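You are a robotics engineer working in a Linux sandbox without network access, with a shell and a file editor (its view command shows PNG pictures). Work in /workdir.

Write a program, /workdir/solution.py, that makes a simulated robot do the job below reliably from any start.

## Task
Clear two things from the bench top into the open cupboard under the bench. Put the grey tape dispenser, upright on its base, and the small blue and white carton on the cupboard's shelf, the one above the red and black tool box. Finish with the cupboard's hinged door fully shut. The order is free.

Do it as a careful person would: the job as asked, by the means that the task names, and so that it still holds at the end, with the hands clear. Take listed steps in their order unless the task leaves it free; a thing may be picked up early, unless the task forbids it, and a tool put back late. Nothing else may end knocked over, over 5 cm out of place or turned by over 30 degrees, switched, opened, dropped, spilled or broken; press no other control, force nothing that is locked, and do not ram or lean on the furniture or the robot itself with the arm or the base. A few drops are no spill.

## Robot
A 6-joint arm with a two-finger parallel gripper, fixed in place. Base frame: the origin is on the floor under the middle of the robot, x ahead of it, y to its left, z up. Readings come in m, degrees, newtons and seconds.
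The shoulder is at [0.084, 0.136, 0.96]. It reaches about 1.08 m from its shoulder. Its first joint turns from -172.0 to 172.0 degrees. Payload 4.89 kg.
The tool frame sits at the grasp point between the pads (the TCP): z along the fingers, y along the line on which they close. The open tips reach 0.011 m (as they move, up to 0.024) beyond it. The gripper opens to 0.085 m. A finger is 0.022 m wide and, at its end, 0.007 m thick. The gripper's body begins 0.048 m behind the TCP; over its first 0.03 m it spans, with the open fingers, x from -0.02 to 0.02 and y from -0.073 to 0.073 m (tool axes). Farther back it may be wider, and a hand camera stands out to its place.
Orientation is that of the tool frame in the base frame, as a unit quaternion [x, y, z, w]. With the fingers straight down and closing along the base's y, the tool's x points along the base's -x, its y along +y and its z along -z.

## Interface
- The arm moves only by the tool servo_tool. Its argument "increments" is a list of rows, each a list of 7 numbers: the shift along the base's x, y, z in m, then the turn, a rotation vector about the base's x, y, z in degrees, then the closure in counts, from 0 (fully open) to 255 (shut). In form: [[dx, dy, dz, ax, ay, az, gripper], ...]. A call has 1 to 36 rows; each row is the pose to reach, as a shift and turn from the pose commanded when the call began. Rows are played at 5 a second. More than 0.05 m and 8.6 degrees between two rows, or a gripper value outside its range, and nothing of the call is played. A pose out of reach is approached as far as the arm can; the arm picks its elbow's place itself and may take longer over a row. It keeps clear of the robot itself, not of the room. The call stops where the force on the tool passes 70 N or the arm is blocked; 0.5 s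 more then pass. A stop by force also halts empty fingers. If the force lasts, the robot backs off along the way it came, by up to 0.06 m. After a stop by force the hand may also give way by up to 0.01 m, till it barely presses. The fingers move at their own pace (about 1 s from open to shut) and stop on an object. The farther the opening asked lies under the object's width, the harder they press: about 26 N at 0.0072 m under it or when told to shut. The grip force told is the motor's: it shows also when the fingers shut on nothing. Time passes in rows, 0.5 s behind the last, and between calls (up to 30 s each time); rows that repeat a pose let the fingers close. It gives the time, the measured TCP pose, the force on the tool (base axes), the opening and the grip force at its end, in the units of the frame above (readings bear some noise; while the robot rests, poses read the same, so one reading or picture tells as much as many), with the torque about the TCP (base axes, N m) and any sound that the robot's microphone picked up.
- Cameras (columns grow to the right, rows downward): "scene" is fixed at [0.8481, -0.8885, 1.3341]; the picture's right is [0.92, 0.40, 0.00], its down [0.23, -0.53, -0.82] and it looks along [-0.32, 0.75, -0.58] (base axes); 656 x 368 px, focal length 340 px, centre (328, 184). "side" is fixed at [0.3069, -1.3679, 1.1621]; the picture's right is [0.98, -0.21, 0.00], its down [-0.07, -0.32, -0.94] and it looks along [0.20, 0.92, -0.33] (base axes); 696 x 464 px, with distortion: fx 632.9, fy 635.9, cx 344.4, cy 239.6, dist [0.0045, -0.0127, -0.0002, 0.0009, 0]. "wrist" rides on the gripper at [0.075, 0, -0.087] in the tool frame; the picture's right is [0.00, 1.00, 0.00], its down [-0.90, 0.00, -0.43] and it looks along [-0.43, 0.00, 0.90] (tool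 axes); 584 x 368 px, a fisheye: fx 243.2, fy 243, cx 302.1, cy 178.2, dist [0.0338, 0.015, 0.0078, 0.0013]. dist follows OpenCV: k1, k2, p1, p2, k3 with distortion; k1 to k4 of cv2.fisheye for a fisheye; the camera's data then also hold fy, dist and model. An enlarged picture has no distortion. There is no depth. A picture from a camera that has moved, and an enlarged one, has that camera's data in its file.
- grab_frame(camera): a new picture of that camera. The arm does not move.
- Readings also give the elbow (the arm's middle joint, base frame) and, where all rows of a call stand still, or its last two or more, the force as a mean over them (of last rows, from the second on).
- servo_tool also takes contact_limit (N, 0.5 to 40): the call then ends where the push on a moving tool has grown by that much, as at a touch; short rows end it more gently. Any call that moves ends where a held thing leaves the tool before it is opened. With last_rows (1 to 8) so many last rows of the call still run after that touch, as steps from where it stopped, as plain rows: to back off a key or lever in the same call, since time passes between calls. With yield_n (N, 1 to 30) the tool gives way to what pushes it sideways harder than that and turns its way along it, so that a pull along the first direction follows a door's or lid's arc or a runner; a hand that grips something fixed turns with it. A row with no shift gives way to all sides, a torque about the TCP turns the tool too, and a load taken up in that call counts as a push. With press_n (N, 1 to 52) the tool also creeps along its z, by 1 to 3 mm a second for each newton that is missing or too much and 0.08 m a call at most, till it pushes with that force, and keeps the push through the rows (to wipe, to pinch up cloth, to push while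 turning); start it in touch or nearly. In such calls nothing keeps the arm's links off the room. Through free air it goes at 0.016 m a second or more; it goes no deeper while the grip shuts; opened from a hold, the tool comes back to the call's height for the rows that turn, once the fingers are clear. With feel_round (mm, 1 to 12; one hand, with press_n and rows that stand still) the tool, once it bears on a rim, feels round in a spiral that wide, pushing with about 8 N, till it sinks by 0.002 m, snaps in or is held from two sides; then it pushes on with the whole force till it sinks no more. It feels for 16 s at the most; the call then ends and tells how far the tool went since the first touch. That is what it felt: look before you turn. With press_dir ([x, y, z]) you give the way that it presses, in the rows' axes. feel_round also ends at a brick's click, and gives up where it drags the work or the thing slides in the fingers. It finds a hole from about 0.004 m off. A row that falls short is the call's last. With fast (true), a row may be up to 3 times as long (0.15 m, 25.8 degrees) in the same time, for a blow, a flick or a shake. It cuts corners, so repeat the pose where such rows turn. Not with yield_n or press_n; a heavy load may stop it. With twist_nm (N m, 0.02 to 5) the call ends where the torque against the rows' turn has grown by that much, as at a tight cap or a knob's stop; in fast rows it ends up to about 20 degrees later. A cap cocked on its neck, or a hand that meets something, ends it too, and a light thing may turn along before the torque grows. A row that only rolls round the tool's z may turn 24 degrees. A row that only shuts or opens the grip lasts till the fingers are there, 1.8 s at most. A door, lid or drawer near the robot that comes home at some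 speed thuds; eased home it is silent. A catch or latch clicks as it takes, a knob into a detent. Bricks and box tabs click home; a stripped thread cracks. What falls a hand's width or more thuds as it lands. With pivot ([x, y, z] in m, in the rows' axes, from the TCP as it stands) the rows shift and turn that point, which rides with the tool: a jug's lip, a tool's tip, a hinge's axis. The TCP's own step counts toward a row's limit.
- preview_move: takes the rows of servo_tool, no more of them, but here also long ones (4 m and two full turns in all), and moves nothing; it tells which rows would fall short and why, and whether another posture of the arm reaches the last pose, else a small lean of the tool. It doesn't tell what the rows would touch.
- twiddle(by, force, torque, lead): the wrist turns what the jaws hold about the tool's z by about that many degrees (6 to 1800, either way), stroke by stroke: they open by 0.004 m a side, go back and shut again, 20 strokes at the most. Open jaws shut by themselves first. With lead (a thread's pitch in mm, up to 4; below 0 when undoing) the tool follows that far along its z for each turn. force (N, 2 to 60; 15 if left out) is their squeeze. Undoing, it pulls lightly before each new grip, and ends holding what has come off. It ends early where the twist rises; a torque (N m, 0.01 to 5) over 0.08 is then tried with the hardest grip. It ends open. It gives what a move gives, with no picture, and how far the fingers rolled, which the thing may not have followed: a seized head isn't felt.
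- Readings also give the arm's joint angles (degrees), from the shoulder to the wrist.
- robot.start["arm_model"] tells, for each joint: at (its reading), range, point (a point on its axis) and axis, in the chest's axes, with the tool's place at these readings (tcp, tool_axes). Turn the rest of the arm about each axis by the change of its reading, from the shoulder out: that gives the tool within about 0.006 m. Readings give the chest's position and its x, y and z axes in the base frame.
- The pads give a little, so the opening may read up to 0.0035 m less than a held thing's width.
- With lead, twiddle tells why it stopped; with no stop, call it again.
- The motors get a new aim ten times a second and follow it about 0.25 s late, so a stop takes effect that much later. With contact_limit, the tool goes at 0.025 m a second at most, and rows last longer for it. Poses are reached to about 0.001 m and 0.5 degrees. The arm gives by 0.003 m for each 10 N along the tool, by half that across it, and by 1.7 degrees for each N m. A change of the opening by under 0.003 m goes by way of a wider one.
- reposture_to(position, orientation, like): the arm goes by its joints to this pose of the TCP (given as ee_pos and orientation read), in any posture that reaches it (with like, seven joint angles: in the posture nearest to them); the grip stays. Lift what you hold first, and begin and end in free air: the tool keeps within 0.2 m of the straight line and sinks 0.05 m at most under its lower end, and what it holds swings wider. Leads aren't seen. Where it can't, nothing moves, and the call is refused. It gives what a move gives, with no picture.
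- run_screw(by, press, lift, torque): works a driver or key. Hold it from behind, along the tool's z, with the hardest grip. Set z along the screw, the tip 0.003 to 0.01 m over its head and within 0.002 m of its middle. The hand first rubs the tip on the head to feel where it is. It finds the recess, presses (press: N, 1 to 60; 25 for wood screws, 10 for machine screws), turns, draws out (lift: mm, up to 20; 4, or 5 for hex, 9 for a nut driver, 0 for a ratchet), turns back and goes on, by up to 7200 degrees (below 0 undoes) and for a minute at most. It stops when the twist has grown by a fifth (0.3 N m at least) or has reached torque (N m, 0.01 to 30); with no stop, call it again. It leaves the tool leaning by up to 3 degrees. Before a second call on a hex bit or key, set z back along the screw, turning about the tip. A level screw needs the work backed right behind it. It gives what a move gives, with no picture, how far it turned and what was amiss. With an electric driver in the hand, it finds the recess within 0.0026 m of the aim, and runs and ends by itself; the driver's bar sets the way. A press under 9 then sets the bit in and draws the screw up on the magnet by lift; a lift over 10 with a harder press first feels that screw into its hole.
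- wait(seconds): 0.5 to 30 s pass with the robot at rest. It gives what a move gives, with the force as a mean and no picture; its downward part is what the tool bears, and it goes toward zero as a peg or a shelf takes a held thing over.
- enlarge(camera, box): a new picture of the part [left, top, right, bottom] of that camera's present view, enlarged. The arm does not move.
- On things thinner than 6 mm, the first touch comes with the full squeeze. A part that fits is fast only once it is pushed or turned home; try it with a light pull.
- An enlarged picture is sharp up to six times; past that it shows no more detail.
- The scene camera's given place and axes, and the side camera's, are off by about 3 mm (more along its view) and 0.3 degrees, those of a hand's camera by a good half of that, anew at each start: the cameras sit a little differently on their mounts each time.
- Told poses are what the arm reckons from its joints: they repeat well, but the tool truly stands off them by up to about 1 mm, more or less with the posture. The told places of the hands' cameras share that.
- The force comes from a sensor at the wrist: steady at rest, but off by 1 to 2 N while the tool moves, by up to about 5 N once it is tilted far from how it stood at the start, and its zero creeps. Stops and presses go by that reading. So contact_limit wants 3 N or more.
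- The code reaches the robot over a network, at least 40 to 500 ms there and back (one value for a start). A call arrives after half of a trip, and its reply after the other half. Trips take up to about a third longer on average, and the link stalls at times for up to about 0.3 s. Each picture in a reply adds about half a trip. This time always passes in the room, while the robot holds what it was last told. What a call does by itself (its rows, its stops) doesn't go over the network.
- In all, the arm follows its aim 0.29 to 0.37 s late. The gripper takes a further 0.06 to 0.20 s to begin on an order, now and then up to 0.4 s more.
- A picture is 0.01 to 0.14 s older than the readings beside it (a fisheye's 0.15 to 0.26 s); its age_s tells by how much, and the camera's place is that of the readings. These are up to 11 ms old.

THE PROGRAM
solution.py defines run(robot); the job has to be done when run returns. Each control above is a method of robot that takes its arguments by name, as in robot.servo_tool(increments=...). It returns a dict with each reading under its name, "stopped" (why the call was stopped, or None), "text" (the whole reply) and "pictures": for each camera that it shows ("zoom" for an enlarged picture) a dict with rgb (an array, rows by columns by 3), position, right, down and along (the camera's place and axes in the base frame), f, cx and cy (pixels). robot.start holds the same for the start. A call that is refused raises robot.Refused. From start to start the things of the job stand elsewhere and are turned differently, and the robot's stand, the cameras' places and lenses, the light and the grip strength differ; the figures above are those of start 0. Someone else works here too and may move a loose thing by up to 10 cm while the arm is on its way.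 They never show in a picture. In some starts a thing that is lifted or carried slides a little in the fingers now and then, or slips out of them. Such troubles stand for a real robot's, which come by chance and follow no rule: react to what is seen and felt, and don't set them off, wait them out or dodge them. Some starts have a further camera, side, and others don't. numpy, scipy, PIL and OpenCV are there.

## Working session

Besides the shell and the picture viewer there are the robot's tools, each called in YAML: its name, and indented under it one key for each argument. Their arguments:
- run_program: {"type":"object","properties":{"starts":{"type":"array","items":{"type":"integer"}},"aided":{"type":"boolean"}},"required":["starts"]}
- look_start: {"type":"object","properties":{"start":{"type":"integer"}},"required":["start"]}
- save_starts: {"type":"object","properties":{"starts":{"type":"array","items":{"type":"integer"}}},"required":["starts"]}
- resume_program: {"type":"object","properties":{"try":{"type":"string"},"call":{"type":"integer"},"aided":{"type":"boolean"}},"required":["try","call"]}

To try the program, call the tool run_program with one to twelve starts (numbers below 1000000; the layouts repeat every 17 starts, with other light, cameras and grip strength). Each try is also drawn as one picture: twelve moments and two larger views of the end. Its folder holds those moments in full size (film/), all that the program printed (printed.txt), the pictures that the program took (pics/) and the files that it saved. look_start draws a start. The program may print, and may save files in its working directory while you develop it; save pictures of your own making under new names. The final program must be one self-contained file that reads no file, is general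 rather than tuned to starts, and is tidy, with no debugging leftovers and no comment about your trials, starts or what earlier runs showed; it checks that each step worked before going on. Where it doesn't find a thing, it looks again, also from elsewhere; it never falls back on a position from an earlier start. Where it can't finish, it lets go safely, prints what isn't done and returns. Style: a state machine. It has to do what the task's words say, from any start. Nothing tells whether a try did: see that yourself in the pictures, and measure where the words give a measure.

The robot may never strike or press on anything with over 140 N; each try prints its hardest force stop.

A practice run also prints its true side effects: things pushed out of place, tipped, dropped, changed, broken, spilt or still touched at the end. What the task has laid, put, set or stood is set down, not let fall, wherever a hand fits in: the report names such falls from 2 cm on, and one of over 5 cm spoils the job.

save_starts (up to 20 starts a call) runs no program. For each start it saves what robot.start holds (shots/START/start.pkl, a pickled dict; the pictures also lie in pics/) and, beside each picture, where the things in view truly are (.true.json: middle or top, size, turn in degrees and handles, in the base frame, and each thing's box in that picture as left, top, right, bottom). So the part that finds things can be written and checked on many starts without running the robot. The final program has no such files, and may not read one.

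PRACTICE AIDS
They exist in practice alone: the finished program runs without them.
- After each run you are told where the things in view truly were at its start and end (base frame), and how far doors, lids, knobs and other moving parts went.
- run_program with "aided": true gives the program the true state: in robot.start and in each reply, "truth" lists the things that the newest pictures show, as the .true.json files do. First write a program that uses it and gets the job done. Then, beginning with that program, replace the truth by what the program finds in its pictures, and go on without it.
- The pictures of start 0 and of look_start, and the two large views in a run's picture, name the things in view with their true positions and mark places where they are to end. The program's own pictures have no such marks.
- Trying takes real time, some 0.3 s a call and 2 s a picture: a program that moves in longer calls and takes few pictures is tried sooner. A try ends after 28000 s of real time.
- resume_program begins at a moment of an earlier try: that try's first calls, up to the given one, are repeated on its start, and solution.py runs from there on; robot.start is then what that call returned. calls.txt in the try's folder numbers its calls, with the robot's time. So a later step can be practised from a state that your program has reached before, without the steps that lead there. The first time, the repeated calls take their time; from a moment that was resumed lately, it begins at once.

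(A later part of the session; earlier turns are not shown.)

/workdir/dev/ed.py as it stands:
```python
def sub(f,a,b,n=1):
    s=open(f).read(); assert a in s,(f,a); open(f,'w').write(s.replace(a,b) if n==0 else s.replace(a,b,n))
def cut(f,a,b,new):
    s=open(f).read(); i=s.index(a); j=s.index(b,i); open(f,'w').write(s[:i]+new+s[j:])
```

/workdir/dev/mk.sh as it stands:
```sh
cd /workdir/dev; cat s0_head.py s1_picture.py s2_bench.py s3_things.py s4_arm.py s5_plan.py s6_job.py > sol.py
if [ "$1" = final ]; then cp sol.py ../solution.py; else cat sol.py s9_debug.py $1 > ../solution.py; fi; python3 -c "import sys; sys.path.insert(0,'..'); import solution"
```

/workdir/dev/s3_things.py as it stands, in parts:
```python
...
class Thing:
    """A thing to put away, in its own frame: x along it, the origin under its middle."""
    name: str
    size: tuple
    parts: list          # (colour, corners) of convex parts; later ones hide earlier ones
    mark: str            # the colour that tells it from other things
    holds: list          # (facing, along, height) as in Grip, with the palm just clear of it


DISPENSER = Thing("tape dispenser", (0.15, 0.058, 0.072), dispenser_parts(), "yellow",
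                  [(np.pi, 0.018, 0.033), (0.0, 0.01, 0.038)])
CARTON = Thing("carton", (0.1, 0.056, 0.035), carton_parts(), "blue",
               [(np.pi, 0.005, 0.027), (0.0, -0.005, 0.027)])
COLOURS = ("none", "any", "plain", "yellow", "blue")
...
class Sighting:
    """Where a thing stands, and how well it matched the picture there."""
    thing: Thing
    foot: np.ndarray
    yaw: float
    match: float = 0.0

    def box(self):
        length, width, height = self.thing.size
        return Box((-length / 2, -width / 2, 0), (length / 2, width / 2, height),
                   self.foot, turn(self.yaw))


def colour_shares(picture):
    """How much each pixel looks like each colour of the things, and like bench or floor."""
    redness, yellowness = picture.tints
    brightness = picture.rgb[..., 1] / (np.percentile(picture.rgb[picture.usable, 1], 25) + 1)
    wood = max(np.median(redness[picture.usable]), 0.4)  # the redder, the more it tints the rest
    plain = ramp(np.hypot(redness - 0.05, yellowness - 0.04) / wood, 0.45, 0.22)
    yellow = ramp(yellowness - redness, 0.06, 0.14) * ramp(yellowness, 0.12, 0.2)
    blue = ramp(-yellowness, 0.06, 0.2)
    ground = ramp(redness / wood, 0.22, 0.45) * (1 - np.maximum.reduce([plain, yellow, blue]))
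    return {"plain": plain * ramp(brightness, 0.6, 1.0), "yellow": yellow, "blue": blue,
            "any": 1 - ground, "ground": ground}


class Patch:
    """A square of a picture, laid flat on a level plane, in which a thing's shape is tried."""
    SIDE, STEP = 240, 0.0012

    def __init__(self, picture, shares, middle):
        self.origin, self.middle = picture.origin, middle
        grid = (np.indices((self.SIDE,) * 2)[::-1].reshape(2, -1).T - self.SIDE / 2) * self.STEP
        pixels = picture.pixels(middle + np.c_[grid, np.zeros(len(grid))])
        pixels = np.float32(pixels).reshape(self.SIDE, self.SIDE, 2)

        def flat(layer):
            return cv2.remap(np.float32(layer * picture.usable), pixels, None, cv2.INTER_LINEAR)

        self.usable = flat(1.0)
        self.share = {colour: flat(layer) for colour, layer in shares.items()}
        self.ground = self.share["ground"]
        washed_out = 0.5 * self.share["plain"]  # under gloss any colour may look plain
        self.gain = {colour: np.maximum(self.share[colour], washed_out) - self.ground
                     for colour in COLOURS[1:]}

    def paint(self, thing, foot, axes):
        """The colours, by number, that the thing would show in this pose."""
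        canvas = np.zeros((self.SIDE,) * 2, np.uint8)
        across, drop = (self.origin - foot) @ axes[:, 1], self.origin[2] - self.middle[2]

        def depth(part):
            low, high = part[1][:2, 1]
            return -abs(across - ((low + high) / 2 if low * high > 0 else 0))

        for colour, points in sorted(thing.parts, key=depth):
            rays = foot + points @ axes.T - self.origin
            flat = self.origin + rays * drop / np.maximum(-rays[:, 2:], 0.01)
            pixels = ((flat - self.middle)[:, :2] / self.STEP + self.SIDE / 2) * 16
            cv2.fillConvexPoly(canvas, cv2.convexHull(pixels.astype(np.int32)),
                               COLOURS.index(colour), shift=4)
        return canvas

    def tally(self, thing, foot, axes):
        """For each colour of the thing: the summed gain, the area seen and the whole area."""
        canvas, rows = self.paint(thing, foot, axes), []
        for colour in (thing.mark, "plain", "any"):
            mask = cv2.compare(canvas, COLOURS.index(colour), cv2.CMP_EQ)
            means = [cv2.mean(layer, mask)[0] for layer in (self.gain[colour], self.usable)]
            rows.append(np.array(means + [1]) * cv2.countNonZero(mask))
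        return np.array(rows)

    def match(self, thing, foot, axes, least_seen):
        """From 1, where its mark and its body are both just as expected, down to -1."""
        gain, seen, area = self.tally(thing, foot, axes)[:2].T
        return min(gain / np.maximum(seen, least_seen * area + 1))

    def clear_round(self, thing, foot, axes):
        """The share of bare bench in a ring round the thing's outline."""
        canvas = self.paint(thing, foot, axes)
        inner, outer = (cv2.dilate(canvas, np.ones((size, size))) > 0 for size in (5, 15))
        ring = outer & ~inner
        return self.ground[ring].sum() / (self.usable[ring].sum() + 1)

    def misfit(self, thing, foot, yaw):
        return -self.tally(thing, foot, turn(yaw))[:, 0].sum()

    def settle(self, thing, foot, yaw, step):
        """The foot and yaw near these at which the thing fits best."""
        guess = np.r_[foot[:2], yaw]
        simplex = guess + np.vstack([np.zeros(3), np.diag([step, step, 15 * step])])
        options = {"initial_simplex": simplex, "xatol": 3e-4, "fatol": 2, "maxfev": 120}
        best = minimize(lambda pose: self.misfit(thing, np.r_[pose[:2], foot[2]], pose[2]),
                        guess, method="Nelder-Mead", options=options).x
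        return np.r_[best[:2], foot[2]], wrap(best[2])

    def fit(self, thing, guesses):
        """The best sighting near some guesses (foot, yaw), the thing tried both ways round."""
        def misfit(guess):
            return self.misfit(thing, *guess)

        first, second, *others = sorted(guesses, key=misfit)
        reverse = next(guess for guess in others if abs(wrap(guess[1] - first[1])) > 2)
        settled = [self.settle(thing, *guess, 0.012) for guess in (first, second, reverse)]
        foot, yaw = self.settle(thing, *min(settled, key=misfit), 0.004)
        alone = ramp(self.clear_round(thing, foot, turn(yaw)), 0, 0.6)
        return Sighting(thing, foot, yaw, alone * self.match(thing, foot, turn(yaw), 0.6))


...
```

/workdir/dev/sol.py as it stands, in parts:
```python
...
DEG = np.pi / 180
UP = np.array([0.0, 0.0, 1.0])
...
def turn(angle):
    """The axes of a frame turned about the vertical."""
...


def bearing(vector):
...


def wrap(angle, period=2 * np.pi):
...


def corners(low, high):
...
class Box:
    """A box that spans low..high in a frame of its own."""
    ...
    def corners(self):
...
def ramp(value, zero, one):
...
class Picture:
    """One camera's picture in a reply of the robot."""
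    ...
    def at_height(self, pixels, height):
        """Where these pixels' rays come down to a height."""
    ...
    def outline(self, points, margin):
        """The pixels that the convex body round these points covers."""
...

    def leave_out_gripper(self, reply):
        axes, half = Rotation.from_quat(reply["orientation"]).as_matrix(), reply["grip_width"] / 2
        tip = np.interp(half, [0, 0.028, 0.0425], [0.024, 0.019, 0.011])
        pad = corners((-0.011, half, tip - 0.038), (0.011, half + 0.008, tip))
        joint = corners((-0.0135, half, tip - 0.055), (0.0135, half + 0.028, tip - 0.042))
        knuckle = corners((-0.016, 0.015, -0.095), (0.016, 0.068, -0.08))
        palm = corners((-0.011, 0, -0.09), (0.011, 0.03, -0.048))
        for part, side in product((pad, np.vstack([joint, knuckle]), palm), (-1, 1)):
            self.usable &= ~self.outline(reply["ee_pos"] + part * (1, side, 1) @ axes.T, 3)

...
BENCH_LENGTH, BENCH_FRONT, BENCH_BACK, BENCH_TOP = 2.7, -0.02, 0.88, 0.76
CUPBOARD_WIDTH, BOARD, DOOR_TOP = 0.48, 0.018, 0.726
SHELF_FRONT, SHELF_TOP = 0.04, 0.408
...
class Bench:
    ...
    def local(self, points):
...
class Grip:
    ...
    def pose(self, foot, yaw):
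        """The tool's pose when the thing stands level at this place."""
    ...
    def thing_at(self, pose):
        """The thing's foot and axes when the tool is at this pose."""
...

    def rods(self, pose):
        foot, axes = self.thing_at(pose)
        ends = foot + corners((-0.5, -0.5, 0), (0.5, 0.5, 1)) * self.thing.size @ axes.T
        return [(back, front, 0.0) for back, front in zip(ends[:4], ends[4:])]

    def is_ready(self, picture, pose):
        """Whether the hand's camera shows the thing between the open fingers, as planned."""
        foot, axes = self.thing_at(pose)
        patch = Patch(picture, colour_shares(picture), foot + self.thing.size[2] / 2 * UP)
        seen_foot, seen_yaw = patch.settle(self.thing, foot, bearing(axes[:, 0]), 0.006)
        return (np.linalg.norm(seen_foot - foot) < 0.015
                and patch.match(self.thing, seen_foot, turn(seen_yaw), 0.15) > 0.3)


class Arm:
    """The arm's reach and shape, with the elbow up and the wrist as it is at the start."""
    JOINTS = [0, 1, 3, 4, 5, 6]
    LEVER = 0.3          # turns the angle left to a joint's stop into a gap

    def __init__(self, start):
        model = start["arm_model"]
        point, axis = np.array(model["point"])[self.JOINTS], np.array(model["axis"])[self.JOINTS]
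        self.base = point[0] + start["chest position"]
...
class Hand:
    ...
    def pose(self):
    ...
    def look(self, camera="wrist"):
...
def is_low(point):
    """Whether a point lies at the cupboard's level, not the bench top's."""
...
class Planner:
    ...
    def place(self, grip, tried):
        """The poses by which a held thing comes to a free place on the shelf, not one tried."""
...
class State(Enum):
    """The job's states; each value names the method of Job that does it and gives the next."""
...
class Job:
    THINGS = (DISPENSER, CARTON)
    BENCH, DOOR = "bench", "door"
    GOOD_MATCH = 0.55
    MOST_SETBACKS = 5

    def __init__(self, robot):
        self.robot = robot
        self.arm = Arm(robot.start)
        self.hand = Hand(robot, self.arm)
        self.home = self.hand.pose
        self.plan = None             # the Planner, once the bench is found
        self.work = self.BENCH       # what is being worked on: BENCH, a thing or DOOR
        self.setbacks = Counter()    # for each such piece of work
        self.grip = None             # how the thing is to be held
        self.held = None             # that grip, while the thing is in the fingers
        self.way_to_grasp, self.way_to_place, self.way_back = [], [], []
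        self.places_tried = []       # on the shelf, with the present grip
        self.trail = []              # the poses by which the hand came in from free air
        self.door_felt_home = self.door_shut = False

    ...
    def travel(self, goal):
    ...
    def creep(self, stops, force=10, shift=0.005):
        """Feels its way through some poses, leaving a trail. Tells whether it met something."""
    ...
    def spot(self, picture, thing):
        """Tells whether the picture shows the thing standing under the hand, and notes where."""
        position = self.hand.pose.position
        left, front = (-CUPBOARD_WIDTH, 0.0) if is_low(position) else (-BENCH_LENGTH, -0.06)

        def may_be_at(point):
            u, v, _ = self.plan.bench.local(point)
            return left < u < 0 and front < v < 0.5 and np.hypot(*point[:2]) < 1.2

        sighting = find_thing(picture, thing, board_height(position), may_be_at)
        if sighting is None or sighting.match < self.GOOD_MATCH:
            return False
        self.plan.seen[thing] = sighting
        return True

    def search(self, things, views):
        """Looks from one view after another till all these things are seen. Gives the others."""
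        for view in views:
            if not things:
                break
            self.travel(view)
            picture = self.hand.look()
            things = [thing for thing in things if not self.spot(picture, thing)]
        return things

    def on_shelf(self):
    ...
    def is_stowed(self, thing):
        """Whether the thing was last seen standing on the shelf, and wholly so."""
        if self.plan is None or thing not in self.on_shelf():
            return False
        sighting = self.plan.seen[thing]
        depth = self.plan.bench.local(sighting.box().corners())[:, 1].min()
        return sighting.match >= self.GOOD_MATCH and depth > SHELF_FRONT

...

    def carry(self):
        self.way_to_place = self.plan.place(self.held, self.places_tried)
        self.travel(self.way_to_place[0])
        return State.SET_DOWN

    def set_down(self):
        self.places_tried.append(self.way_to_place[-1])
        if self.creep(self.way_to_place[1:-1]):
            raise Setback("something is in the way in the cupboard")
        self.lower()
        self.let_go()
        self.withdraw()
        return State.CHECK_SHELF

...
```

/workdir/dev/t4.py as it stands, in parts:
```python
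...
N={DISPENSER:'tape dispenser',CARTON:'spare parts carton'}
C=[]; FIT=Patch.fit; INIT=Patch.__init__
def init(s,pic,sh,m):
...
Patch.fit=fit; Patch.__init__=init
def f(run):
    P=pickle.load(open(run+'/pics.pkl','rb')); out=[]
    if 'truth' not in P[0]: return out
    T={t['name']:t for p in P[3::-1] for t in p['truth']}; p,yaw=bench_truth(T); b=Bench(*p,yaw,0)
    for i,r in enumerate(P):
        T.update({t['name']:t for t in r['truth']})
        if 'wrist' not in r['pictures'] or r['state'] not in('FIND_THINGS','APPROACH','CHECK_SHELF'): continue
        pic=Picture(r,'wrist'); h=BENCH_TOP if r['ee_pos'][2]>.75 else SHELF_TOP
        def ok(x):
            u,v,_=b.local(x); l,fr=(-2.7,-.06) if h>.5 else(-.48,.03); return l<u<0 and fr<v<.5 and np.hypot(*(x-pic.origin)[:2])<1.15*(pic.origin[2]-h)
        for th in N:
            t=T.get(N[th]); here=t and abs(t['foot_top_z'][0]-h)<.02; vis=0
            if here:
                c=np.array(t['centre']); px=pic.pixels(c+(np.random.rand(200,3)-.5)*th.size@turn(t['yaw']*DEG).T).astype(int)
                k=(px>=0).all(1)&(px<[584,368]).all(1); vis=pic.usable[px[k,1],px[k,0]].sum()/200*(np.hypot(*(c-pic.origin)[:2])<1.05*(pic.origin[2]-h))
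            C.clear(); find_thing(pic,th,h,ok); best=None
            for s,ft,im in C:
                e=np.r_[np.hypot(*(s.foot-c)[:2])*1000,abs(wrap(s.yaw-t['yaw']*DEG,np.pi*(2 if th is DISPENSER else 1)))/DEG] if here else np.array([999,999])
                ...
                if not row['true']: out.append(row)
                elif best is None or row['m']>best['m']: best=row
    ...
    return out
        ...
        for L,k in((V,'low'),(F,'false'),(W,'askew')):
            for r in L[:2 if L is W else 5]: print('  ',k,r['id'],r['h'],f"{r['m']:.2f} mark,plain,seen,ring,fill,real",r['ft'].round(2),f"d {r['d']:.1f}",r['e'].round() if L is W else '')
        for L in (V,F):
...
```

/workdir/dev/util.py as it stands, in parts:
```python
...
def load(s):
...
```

View /tmp/a.png

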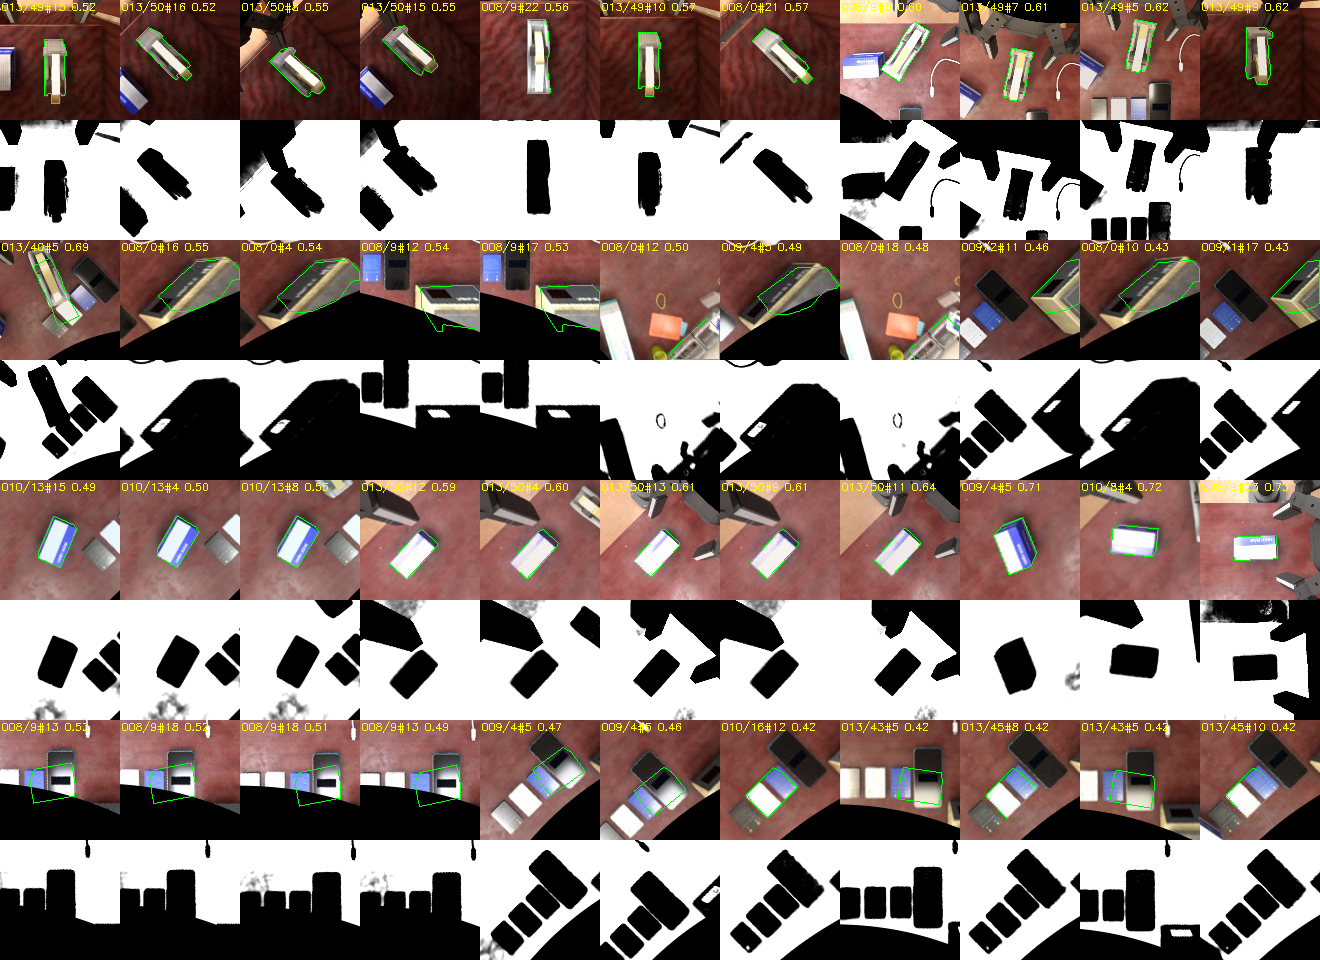

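```bash
cd /workdir/dev && cat > t6.py <<'E'
import pickle,numpy as np
from sol import ramp
R=pickle.load(open('/tmp/R.pkl','rb'))
F={'cur':lambda m,p,s,r,f,x:min(m,p)*ramp(r,0,.6),
'a':lambda m,p,s,r,f,x:(m+p)/2*ramp(r,.3,.9)*ramp(s,.4,.8),
'b':lambda m,p,s,r,f,x:(m+p)/2*ramp(r,.3,.9)*ramp(s,.4,.8)*ramp(f,.75,.95),
'c':lambda m,p,s,r,f,x:(m+p)/2*ramp(r,.4,.95)*ramp(s,.4,.8)*ramp(x,0,.15),
'd':lambda m,p,s,r,f,x:(m+p)/2*r*r*ramp(s,.4,.8),
'e':lambda m,p,s,r,f,x:(m+p)/2*r*s}
for k,g in F.items():
    for n in('tape dispenser','carton'):
        A=[r for r in R if r['th']==n and r['d']<1.15]
        V=sorted((round(float(g(*r['ft'])),2),r['id']) for r in A if r['true'] and r['vis']>.85); X=sorted((round(float(g(*r['ft'])),2),r['id']) for r in A if not r['true'] and r['e'][0]>40)[::-1]
        print(k,n[:4],'true',[v[0] for v in V[:8]],V[0][1],'false',[v[0] for v in X[:6]],X[0][1])
E
python3 t6.py
```

```text
cur tape true [0.52, 0.52, 0.55, 0.55, 0.56, 0.57, 0.57, 0.6] 013/49#15 false [0.69, 0.69, 0.67, 0.53, 0.51, 0.49] 013/40#5
cur cart true [0.49, 0.5, 0.55, 0.59, 0.6, 0.61, 0.61, 0.64] 010/13#15 false [0.53, 0.52, 0.51, 0.51, 0.51, 0.51] 008/9#13
a tape true [0.63, 0.63, 0.64, 0.66, 0.66, 0.68, 0.68, 0.7] 013/49#14 false [0.49, 0.41, 0.36, 0.35, 0.26, 0.25] 013/50#5
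a cart true [0.71, 0.73, 0.74, 0.76, 0.76, 0.76, 0.76, 0.77] 013/44#11 false [0.46, 0.46, 0.45, 0.45, 0.45, 0.45] 013/50#9
b tape true [0.58, 0.61, 0.63, 0.64, 0.64, 0.64, 0.66, 0.66] 013/49#15 false [0.49, 0.41, 0.32, 0.31, 0.25, 0.23] 013/50#5
b cart true [0.71, 0.73, 0.74, 0.76, 0.76, 0.76, 0.76, 0.77] 013/44#11 false [0.36, 0.35, 0.34, 0.34, 0.34, 0.34] 010/16#12
c tape true [0.58, 0.6, 0.61, 0.63, 0.63, 0.64, 0.65, 0.65] 010/13#5 false [0.44, 0.38, 0.28, 0.27, 0.18, 0.14] 013/50#5
c cart true [0.61, 0.68, 0.69, 0.69, 0.7, 0.71, 0.72, 0.73] 013/44#11 false [0.41, 0.41, 0.41, 0.4, 0.4, 0.4] 013/50#9
d tape true [0.51, 0.54, 0.54, 0.55, 0.57, 0.57, 0.58, 0.58] 010/13#5 false [0.39, 0.34, 0.26, 0.25, 0.18, 0.18] 013/50#5
d cart true [0.54, 0.6, 0.61, 0.61, 0.62, 0.63, 0.64, 0.65] 013/44#11 false [0.36, 0.36, 0.36, 0.36, 0.35, 0.35] 013/50#9
e tape true [0.57, 0.58, 0.58, 0.6, 0.62, 0.64, 0.67, 0.67] 010/13#5 false [0.43, 0.37, 0.37, 0.35, 0.3, 0.29] 013/40#5
e cart true [0.71, 0.71, 0.71, 0.73, 0.73, 0.73, 0.74, 0.75] 013/44#11 false [0.44, 0.43, 0.43, 0.42, 0.42, 0.42] 013/50#5
```

```bash
cd /workdir/dev && python3 - <<'E'
from ed import *
f='s3_things.py'
sub(f,'redness - 0.05, yellowness - 0.04','redness - 0.03, yellowness - 0.03')
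s=open(f).read(); s=s[:s.index('class Patch')]+'''class Patch:
    """A square of a picture, laid flat on a level plane, in which a thing's shape is tried."""
    SIDE, STEP = 240, 0.0012

    def __init__(self, picture, shares, thing, middle):
        self.thing, self.origin, self.middle = thing, picture.origin, middle
        grid = (np.indices((self.SIDE,) * 2)[::-1].reshape(2, -1).T - self.SIDE / 2) * self.STEP
        pixels = picture.pixels(middle + np.c_[grid, np.zeros(len(grid))])
        pixels = np.float32(pixels).reshape(self.SIDE, self.SIDE, 2)

        def flat(layer):
            return cv2.remap(np.float32(layer * picture.usable), pixels, None, cv2.INTER_LINEAR)

        self.usable, self.ground = flat(1.0), flat(shares["ground"])
        washed_out = 0.5 * shares["plain"]  # under gloss any colour may look plain
        self.gain = {colour: flat(np.maximum(shares[colour], washed_out)) - self.ground
                     for colour in (thing.mark, "plain", "any")}

    def paint(self, foot, yaw):
        """The colours, by number, that the thing would show standing here."""
        canvas, axes = np.zeros((self.SIDE,) * 2, np.uint8), turn(yaw)
        across, drop = (self.origin - foot) @ axes[:, 1], self.origin[2] - self.middle[2]

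        def nearness(part):
            low, high = part[1][:2, 1]
            return -abs(across - ((low + high) / 2 if low * high > 0 else 0))

        for colour, points in sorted(self.thing.parts, key=nearness):
            rays = foot + points @ axes.T - self.origin
            flat = self.origin + rays * drop / np.maximum(-rays[:, 2:], 0.01)
            pixels = ((flat - self.middle)[:, :2] / self.STEP + self.SIDE / 2) * 16
            cv2.fillConvexPoly(canvas, cv2.convexHull(pixels.astype(np.int32)),
                               COLOURS.index(colour), shift=4)
        return canvas

    def tally(self, foot, yaw):
        """For each colour of the thing: the summed gain, the area seen and the whole area."""
        canvas, rows = self.paint(foot, yaw), []
        for colour, gain in self.gain.items():
            mask = cv2.compare(canvas, COLOURS.index(colour), cv2.CMP_EQ)
            means = [cv2.mean(layer, mask)[0] for layer in (gain, self.usable)]
            rows.append(np.array(means + [1]) * cv2.countNonZero(mask))
        return np.array(rows).T

    def misfit(self, guess):
        return -self.tally(*guess)[0].sum()

    def settle(self, foot, yaw, step):
        """The foot and yaw near these at which the thing fits best."""
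        guess = np.r_[foot[:2], yaw]
        simplex = guess + np.vstack([np.zeros(3), np.diag([step, step, 15 * step])])
        options = {"initial_simplex": simplex, "xatol": 3e-4, "fatol": 2, "maxfev": 120}
        best = minimize(lambda pose: self.misfit((np.r_[pose[:2], foot[2]], pose[2])),
                        guess, method="Nelder-Mead", options=options).x
        return np.r_[best[:2], foot[2]], wrap(best[2])

    def search(self, height):
        """The best foot and yaw round the patch's middle, with the thing tried both ways round."""
        shifts = [(0, 0, 0), (0.03, 0, 0), (-0.03, 0, 0), (0, 0.017, 0), (0, -0.017, 0)]
        guesses = [(np.r_[self.middle[:2], height] + turn(yaw) @ shift, yaw)
                   for yaw in np.arange(0, 360, 15) * DEG for shift in shifts]
        first, second, *others = sorted(guesses, key=self.misfit)
        reverse = next(guess for guess in others if abs(wrap(guess[1] - first[1])) > 2)
        settled = [self.settle(*guess, 0.012) for guess in (first, second, reverse)]
        return min(settled, key=self.misfit)

    def colour_match(self, foot, yaw):
        """From 1, where the thing's mark and body are just as expected, down to -1."""
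        gain, seen, area = self.tally(foot, yaw)[:, :2]
        return np.mean(gain / np.maximum(seen, 0.15 * area + 1))

    def shape_match(self, foot, yaw):
        """1 where the thing's outline is in view, is filled, and has bare wood all round it."""
        canvas = self.paint(foot, yaw)
        body, inner, outer = (cv2.dilate(canvas, np.ones((size, size))) > 0 for size in (1, 5, 15))
        bare_inside, bare_round = (self.ground[part].sum() / (self.usable[part].sum() + 1)
                                   for part in (body, outer & ~inner))
        in_view = self.usable[body].sum() / (body.sum() + 1)
        return ramp(in_view, 0.4, 0.8) * ramp(bare_inside, 0.25, 0.05) * ramp(bare_round, 0.3, 0.9)


def find_thing(picture, thing, height, may_be_at, hint=None):
    """The best sighting of a thing standing at this height where `may_be_at` allows, or None.

    It is sought wherever its mark's colour shows, and round the point `hint`.
    """
    def is_searched(point):
        aside, drop = np.hypot(*(point - picture.origin)[:2]), picture.origin[2] - height
        return aside < 1.15 * drop and may_be_at(point)

    shares, tall = colour_shares(picture), thing.size[2] * UP
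    marked = np.uint8((shares[thing.mark] > 0.5) & picture.usable)
    _, _, stats, centres = cv2.connectedComponentsWithStats(
        cv2.morphologyEx(marked, cv2.MORPH_CLOSE, np.ones((3, 3))))
    spots, areas = picture.at_height(centres, height + 0.85 * tall[2]), stats[:, cv2.CC_STAT_AREA]
    spots = [spots[i] for i in np.argsort(-areas) if i and areas[i] > 25]
    spots = spots if hint is None else [hint + tall / 2] + spots
    sightings = []
    for spot in list(filter(is_searched, spots))[:5]:
        foot, yaw = Patch(picture, shares, thing, spot).search(height)
        patch = Patch(picture, shares, thing, foot + tall / 2)
        foot, yaw = patch.settle(foot, yaw, 0.004)
        if is_searched(foot):
            match = patch.colour_match(foot, yaw) * patch.shape_match(foot, yaw)
            sightings.append(Sighting(thing, foot, yaw, match))
    return max(sightings, key=lambda sighting: sighting.match, default=None)


'''
open(f,'w').write(s)
sub(f,'''"""Where a thing stands, and how well it matched the picture there."""''','''"""Where a thing stands, and how well it matched a picture there (0: only expected)."""''')
cut('s4_arm.py','        patch = Patch(picture, colour_shares','class Arm:','''        middle = foot + self.thing.size[2] / 2 * UP
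        patch = Patch(picture, colour_shares(picture), self.thing, middle)
        seen_foot, yaw = patch.settle(foot, bearing(axes[:, 0]), 0.006)
        return np.linalg.norm(seen_foot - foot) < 0.015 and patch.colour_match(seen_foot, yaw) > 0.4


''')
f='s6_job.py'
sub(f,'    GOOD_MATCH = 0.55\n','    GOOD_MATCH, FAIR_MATCH = 0.5, 0.3    # for a thing in a new place, and where it was expected\n')
cut(f,'        position = self.hand.pose.position\n        left, front','    def search','''        low, earlier = is_low(self.hand.pose.position), self.plan.seen.get(thing)
        left, front = (-CUPBOARD_WIDTH, SHELF_FRONT) if low else (-BENCH_LENGTH, BENCH_FRONT)
        hint = earlier.foot if earlier and is_low(earlier.foot) == low else None

        def may_be_at(point):
            u, v, _ = self.plan.bench.local(point)
            return left < u < 0 and front - 0.015 < v < 0.5

        sighting = find_thing(picture, thing, SHELF_TOP if low else BENCH_TOP, may_be_at, hint)
        if sighting is None:
            return False
        expected = hint is not None and np.linalg.norm(sighting.foot - hint) < 0.015
        if sighting.match < (self.FAIR_MATCH if expected else self.GOOD_MATCH):
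            return False
        self.plan.seen[thing] = sighting
        return True

''')
sub(f,'sighting.match >= self.GOOD_MATCH and depth','sighting.match > 0 and depth')
cut(f,'    def carry','    def set_down','''    def carry(self):
        self.travel(self.plan.place(self.held, self.places_tried)[0])
        for thing in self.on_shelf():  # it may have been moved meanwhile
            picture = self.hand.look()
            picture.leave_out(self.held.corners(self.hand.pose), 6)
            self.spot(picture, thing)
        return State.SET_DOWN

''')
sub(f,'''        self.places_tried.append(self.way_to_place[-1])
        if self.creep(self.way_to_place[1:-1]):''','''        first, *others, place = self.plan.place(self.held, self.places_tried)
        self.places_tried.append(place)
        self.travel(first)
        if self.creep(others):''')
cut(f,'        self.way_to_grasp, self.way_to_place','        self.places_tried = []','''        self.way_to_grasp = []       # the poses by which the open hand comes to that grip
        self.way_back = []           # the poses that lead back to where the thing was taken from
''')
cut('s4_arm.py','    def rods(self, pose):\n        foot','    def is_ready','''    def corners(self, pose):
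        return self.thing.box(*self.thing_at(pose)).corners()

    def rods(self, pose):
        return [(back, front, 0.0) for back, front in zip(*np.split(self.corners(pose), 2))]

''')
f='s3_things.py'
cut(f,'''        length, width, height = self.thing.size''','def colour_shares','''        return self.thing.box(self.foot, turn(self.yaw))


''')
sub(f,'''with the palm just clear of it
''','''with the palm just clear of it

    def box(self, foot, axes):
        length, width, height = self.size
        return Box((-length / 2, -width / 2, 0), (length / 2, width / 2, height), foot, axes)
''')
f='s1_picture.py'
sub(f,'''    def leave_out_gripper''','''    def leave_out(self, points, margin):
        self.usable &= ~self.outline(points, margin)

    def leave_out_gripper''')
sub(f,'self.usable &= ~self.outline(reply["ee_pos"]','self.leave_out(reply["ee_pos"]')
# offline checks
cut('t4.py','C=[]; FIT','def f(run)','''C=[]; SM=Patch.shape_match; INIT=Patch.__init__
def init(s,pic,sh,th,m):
    INIT(s,pic,sh,th,m); g=(np.indices((120,)*2)[::-1].reshape(2,-1).T-60)*s.STEP*2
    s.rgb=cv2.remap(pic.rgb,np.float32(pic.pixels(m+np.c_[g,0*g[:,0]])).reshape(120,120,2),None,1).astype(np.uint8)
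def sm(s,foot,yaw):
    r=SM(s,foot,yaw); c=s.colour_match(foot,yaw); cv=s.paint(foot,yaw)
    im=s.rgb.copy(); cv2.drawContours(im,cv2.findContours(np.uint8(cv[::2,::2]>0),0,1)[0],-1,(0,255,0))
    C.append((Sighting(s.thing,foot,yaw,r*c),np.r_[c,r],np.vstack([im,np.uint8(s.ground[::2,::2,None]*[255,255,255])]))); return r
Patch.shape_match=sm; Patch.__init__=init
''')
sub('t4.py','mark,plain,seen,ring,fill,real','colour,shape'); sub('t4.py','else 5]','else 4]')
E
bash mk.sh; cat > t7.py <<'E'
import pickle,glob
from sol import *
N={DISPENSER:'tape dispenser',CARTON:'spare parts carton'}; R=[]
for run in [r for a in ('008*','009*','01*') for r in sorted(glob.glob('/workdir/runs/'+a))]:
    for i,r in enumerate(pickle.load(open(run+'/pics.pkl','rb'))):
        if r['state']!='GRASP' or 'truth' not in r: continue
        pic=Picture(r,'wrist'); T={t['name']:t for t in r['truth']}
        for k,th in enumerate(N):
            t=T.get(N[th])
            if t and np.linalg.norm(np.array(t['centre'])-r['ee_pos'])<.03:
                f=np.r_[t['centre'][:2],t['foot_top_z'][0]]; p=Patch(pic,colour_shares(pic),th,f+th.size[2]/2*UP); g,y=p.settle(f,t['yaw']*DEG,.006); g2,y2=p.settle(f,t['yaw']*DEG+np.pi,.006)
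                R.append([k,np.linalg.norm(g-f)*1000,p.colour_match(g,y),np.linalg.norm(g2-f)*1000,p.colour_match(g2,y2)])
R=np.array(R)
for k in(0,1): print(k,(R[:,0]==k).sum(),np.percentile(R[R[:,0]==k,1:],[0,50,100],axis=0).round(2).T.tolist())
E
python3 t7.py; time python3 t4.py '008*' '009*' '010*' '012*' '013*'
```

```text
0 40 [[0.42, 1.98, 4.92], [0.6, 0.86, 0.94], [1.87, 19.25, 29.54], [0.42, 0.72, 0.8]]
1 36 [[0.22, 1.49, 3.02], [0.88, 0.96, 0.98], [0.0, 1.48, 2.79], [0.37, 0.44, 0.49]]
tape dispenser 151 match [0.53 0.58 0.71 0.85] err [[2.2, 4.2, 6.0], [0.4, 1.1, 2.8]] ft p2 [0.65 0.82]
   low 013/49#6 0.76 0.53 colour,shape [0.74 0.73] d 0.4 
   low 013/49#4 0.76 0.54 colour,shape [0.74 0.73] d 0.4 
   low 013/50#5 0.76 0.55 colour,shape [0.72 0.77] d 0.6 
   low 013/49#14 0.408 0.58 colour,shape [0.61 0.95] d 0.6 
   false 013/50#5 0.76 0.47 colour,shape [0.52 0.9 ] d 1.0 
   false 013/50#10 0.76 0.38 colour,shape [0.52 0.72] d 1.0 
   false 009/4#5 0.76 0.25 colour,shape [0.52 0.49] d 1.1 
   false 013/51#5 0.76 0.18 colour,shape [0.54 0.33] d 0.5 
carton 181 match [0.68 0.77 0.84 0.93] err [[2.0, 3.6, 4.8], [0.4, 1.2, 1.6]] ft p2 [0.79 0.89]
   low 013/44#11 0.408 0.68 colour,shape [0.96 0.71] d 0.7 
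   low 013/43#12 0.408 0.75 colour,shape [0.96 0.79] d 0.7 
   low 013/50#4 0.76 0.77 colour,shape [0.77 1.  ] d 0.5 
   low 013/50#12 0.76 0.77 colour,shape [0.77 1.  ] d 0.5 
   false 013/51#8 0.76 0.35 colour,shape [0.49 0.71] d 0.6 
   false 013/46#4 0.76 0.34 colour,shape [0.49 0.7 ] d 0.6 
   false 013/51#4 0.76 0.34 colour,shape [0.49 0.7 ] d 0.6 
   false 013/46#8 0.76 0.34 colour,shape [0.49 0.7 ] d 0.6 
real	4m3.729s
user	7m14.112s
sys	0m2.023s
```

```bash
cd /workdir/dev && python3 -c "
from PIL import Image
im=Image.open('/tmp/a.png').crop((0,0,720,480)).resize((1080,720)); im.save('/tmp/b.png')"
```

```text
(no output)
```

View /tmp/b.png

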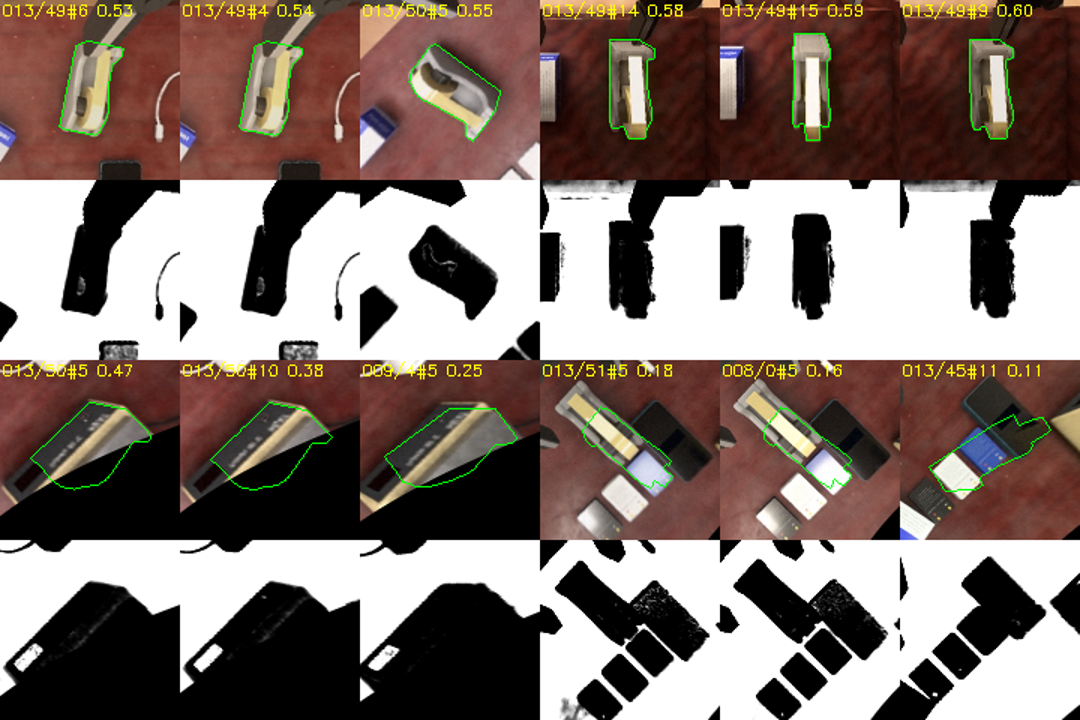

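```bash
cd /workdir/dev && cat > t8.py <<'E'
import pickle
from sol import *
def sm(self,foot,yaw):
    canvas = self.paint(foot, yaw)
    body, inner, outer,i2,o2 = (cv2.dilate(canvas, np.ones((size, size))) > 0 for size in (1, 5, 15,7,17))
    b=[self.ground[p].sum() / (self.usable[p].sum() + 1) for p in (body, outer & ~inner,o2&~i2)]
    r=SM(self,foot,yaw)
    if r>.4: print('   ',np.round([self.usable[body].mean()]+b+[r,self.colour_match(foot,yaw)],2))
    return r
SM=Patch.shape_match; Patch.shape_match=sm
for run,i,th,h in (('013_start49',4,DISPENSER,.76),('013_start50',5,DISPENSER,.76),('013_start50',10,DISPENSER,.76),('013_start44',11,CARTON,.408),('013_start51',8,CARTON,.76)):
    print(run,i); find_thing(Picture(pickle.load(open(f'/workdir/runs/{run}/pics.pkl','rb'))[i],'wrist'),th,h,lambda p:True)
E
python3 t8.py | uniq
```

```text
013_start49 4
    [0.85 0.1  1.   1.   0.73 0.74]
013_start50 5
    [1.   0.1  1.   1.   0.77 0.72]
    [0.76 0.02 0.9  0.9  0.9  0.52]
013_start50 10
    [0.69 0.02 0.91 0.92 0.72 0.52]
013_start44 11
    [1.   0.   0.72 0.82 0.71 0.96]
013_start51 8
    [1.   0.01 0.98 1.   1.   0.95]
    [1.   0.09 0.83 0.83 0.71 0.49]
```

```bash
cd /workdir/dev; ls; cat mk.sh; wc -l s*.py; cat s0_head.py s1_picture.py
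```

```text
a1.py
a2.py
a3.py
a4.py
ed.py
kin.py
mk.sh
mont.py
old_s5_job.py.txt
p1.py
p2.py
p3.py
p4.py
q1.py
q2.py
q3.py
s0_head.py
s1_picture.py
s2_bench.py
s3_things.py
s4_arm.py
s5_plan.py
s6_job.py
s9_debug.py
sol.py
t1.py
t2.py
t3.py
t4.py
t5.py
t6.py
t7.py
t8.py
util.py
vis.py
cd /workdir/dev; cat s0_head.py s1_picture.py s2_bench.py s3_things.py s4_arm.py s5_plan.py s6_job.py > sol.py
if [ "$1" = final ]; then cp sol.py ../solution.py; else cat sol.py s9_debug.py $1 > ../solution.py; fi; python3 -c "import sys; sys.path.insert(0,'..'); import solution"
    67 s0_head.py
    85 s1_picture.py
   105 s2_bench.py
   188 s3_things.py
   229 s4_arm.py
   169 s5_plan.py
   320 s6_job.py
    53 s9_debug.py
  1163 sol.py
  2379 total
"""Put the tape dispenser and the carton on the cupboard's shelf, then shut the cupboard's door.

The job is a state machine (class Job). The bench, its door and the two things are found by
fitting their shapes to pictures, and every route is checked against those shapes before the
arm takes it. Lengths are in m and angles in radians, in the base frame unless said otherwise.
"""
from collections import Counter
from dataclasses import dataclass, replace
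from enum import Enum
from functools import cached_property
from itertools import chain, product

import cv2
import numpy as np
from scipy.optimize import differential_evolution, minimize
from scipy.spatial.transform import Rotation

DEG = np.pi / 180
UP = np.array([0.0, 0.0, 1.0])


# ---------------------------------------------------------------- geometry

def level(angle):
    """The level unit vector with this bearing."""
    return np.array([np.cos(angle), np.sin(angle), 0.0])


def turn(angle):
    """The axes of a frame turned about the vertical."""
    return np.column_stack([level(angle), level(angle + np.pi / 2), UP])


def bearing(vector):
    return np.arctan2(vector[1], vector[0])


def wrap(angle, period=2 * np.pi):
    return (angle + period / 2) % period - period / 2


def corners(low, high):
    return np.array(list(product(*zip(low, high))), float)


@dataclass
class Box:
    """A box that spans low..high in a frame of its own."""
    low: tuple
    high: tuple
    origin: np.ndarray
    axes: np.ndarray

    def corners(self):
        return self.origin + corners(self.low, self.high) @ self.axes.T

    def distance(self, points):
        local = (points - self.origin) @ self.axes
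        return np.linalg.norm(local - np.clip(local, self.low, self.high), axis=-1)

    def is_hit(self, origin, rays):
        start, rays = (origin - self.origin) @ self.axes, self.axes.T @ rays.T + 1e-12
        first, second = (self.low - start)[:, None] / rays, (self.high - start)[:, None] / rays
        enter, leave = np.minimum(first, second).max(0), np.maximum(first, second).min(0)
        return leave > np.maximum(enter, 0)


# ---------------------------------------------------------------- pictures

def ramp(value, zero, one):
    return np.clip((value - zero) / (one - zero), 0, 1)


class Picture:
    """One camera's picture in a reply of the robot."""

    def __init__(self, reply, camera):
        data = reply["pictures"][camera]
        self.rgb = np.asarray(data["rgb"], np.float32)
        self.origin = np.array(data["position"], float)
        self.axes = np.column_stack([data["right"], data["down"], data["along"]])
        self.lens = np.array([[data["f"], 0, data["cx"] - 0.5],
                              [0, data.get("fy", data["f"]), data["cy"] - 0.5],
                              [0, 0, 1]])
        self.dist = np.array(data.get("dist", np.zeros(4)), float)
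        self.fisheye = data.get("model") == "fisheye"
        self.usable = np.ones(self.rgb.shape[:2], bool)
        if self.fisheye:
            rim = [self.origin + self.axes @ (2 * level(a) + UP) for a in np.arange(72) * 5 * DEG]
            self.usable = self.outline(np.array(rim), 0)
        if camera == "wrist":
            self.leave_out_gripper(reply)

    def pixels(self, points):
        local = (points - self.origin) @ self.axes
        flat = local[:, :2] / np.maximum(local[:, 2:], 1e-3)
        if self.fisheye:
            return cv2.fisheye.distortPoints(flat[None], self.lens, self.dist)[0]
        flat, none = np.column_stack([flat, np.ones(len(flat))]), np.zeros(3)
        return cv2.projectPoints(flat, none, none, self.lens, self.dist)[0][:, 0]

    def rays(self, pixels):
        undistort = cv2.fisheye.undistortPoints if self.fisheye else cv2.undistortPoints
        flat = undistort(np.array(pixels, float).reshape(-1, 1, 2), self.lens, self.dist)[:, 0]
        return np.column_stack([flat, np.ones(len(flat))]) @ self.axes.T

    def at_height(self, pixels, height):
        """Where these pixels' rays come down to a height."""
        rays = self.rays(pixels)
        return self.origin + rays * (self.origin[2] - height) / np.maximum(-rays[:, 2:], 1e-3)

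    def outline(self, points, margin):
        """The pixels that the convex body round these points covers."""
        mask = np.zeros(self.rgb.shape[:2], np.uint8)
        cv2.fillConvexPoly(mask, cv2.convexHull(np.rint(self.pixels(points)).astype(np.int32)), 1)
        return cv2.dilate(mask, np.ones((2 * margin + 1,) * 2)) > 0

    def leave_out(self, points, margin):
        self.usable &= ~self.outline(points, margin)

    def leave_out_gripper(self, reply):
        axes, half = Rotation.from_quat(reply["orientation"]).as_matrix(), reply["grip_width"] / 2
        tip = np.interp(half, [0, 0.028, 0.0425], [0.024, 0.019, 0.011])
        pad = corners((-0.011, half, tip - 0.038), (0.011, half + 0.008, tip))
        joint = corners((-0.0135, half, tip - 0.055), (0.0135, half + 0.028, tip - 0.042))
        knuckle = corners((-0.016, 0.015, -0.095), (0.016, 0.068, -0.08))
        palm = corners((-0.011, 0, -0.09), (0.011, 0.03, -0.048))
        for part, side in product((pad, np.vstack([joint, knuckle]), palm), (-1, 1)):
            self.leave_out(reply["ee_pos"] + part * (1, side, 1) @ axes.T, 3)

    @cached_property
    def tints(self):
        """Red over green and green over blue, as logarithms, for each pixel."""
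        red, green, blue = np.log(cv2.GaussianBlur(self.rgb, (0, 0), 0.8) + 8).transpose(2, 0, 1)
        return red - green, green - blue

    @cached_property
    def wood_or_floor(self):
        """1 on the bench's red wood, -1 on the floor's ochre and 0 elsewhere."""
        redness, yellowness = self.tints
        hue = np.arctan2(yellowness, redness)
        warm = self.usable & (np.hypot(redness, yellowness) > 0.2) & (abs(hue - 0.4) < 0.75)
        split = 0.45
        for _ in range(3):
            wood, floor = warm & (hue < split), warm & (hue >= split)
            if min(wood.sum(), floor.sum()) > 2000:
                split = (np.median(hue[wood]) + np.median(hue[floor])) / 2
        if floor.any():  # dark wood that mirrors the floor has its hue
            floor &= self.rgb[..., 1] > 0.5 * np.median(self.rgb[floor, 1])
        return wood.astype(np.float32) - floor
```

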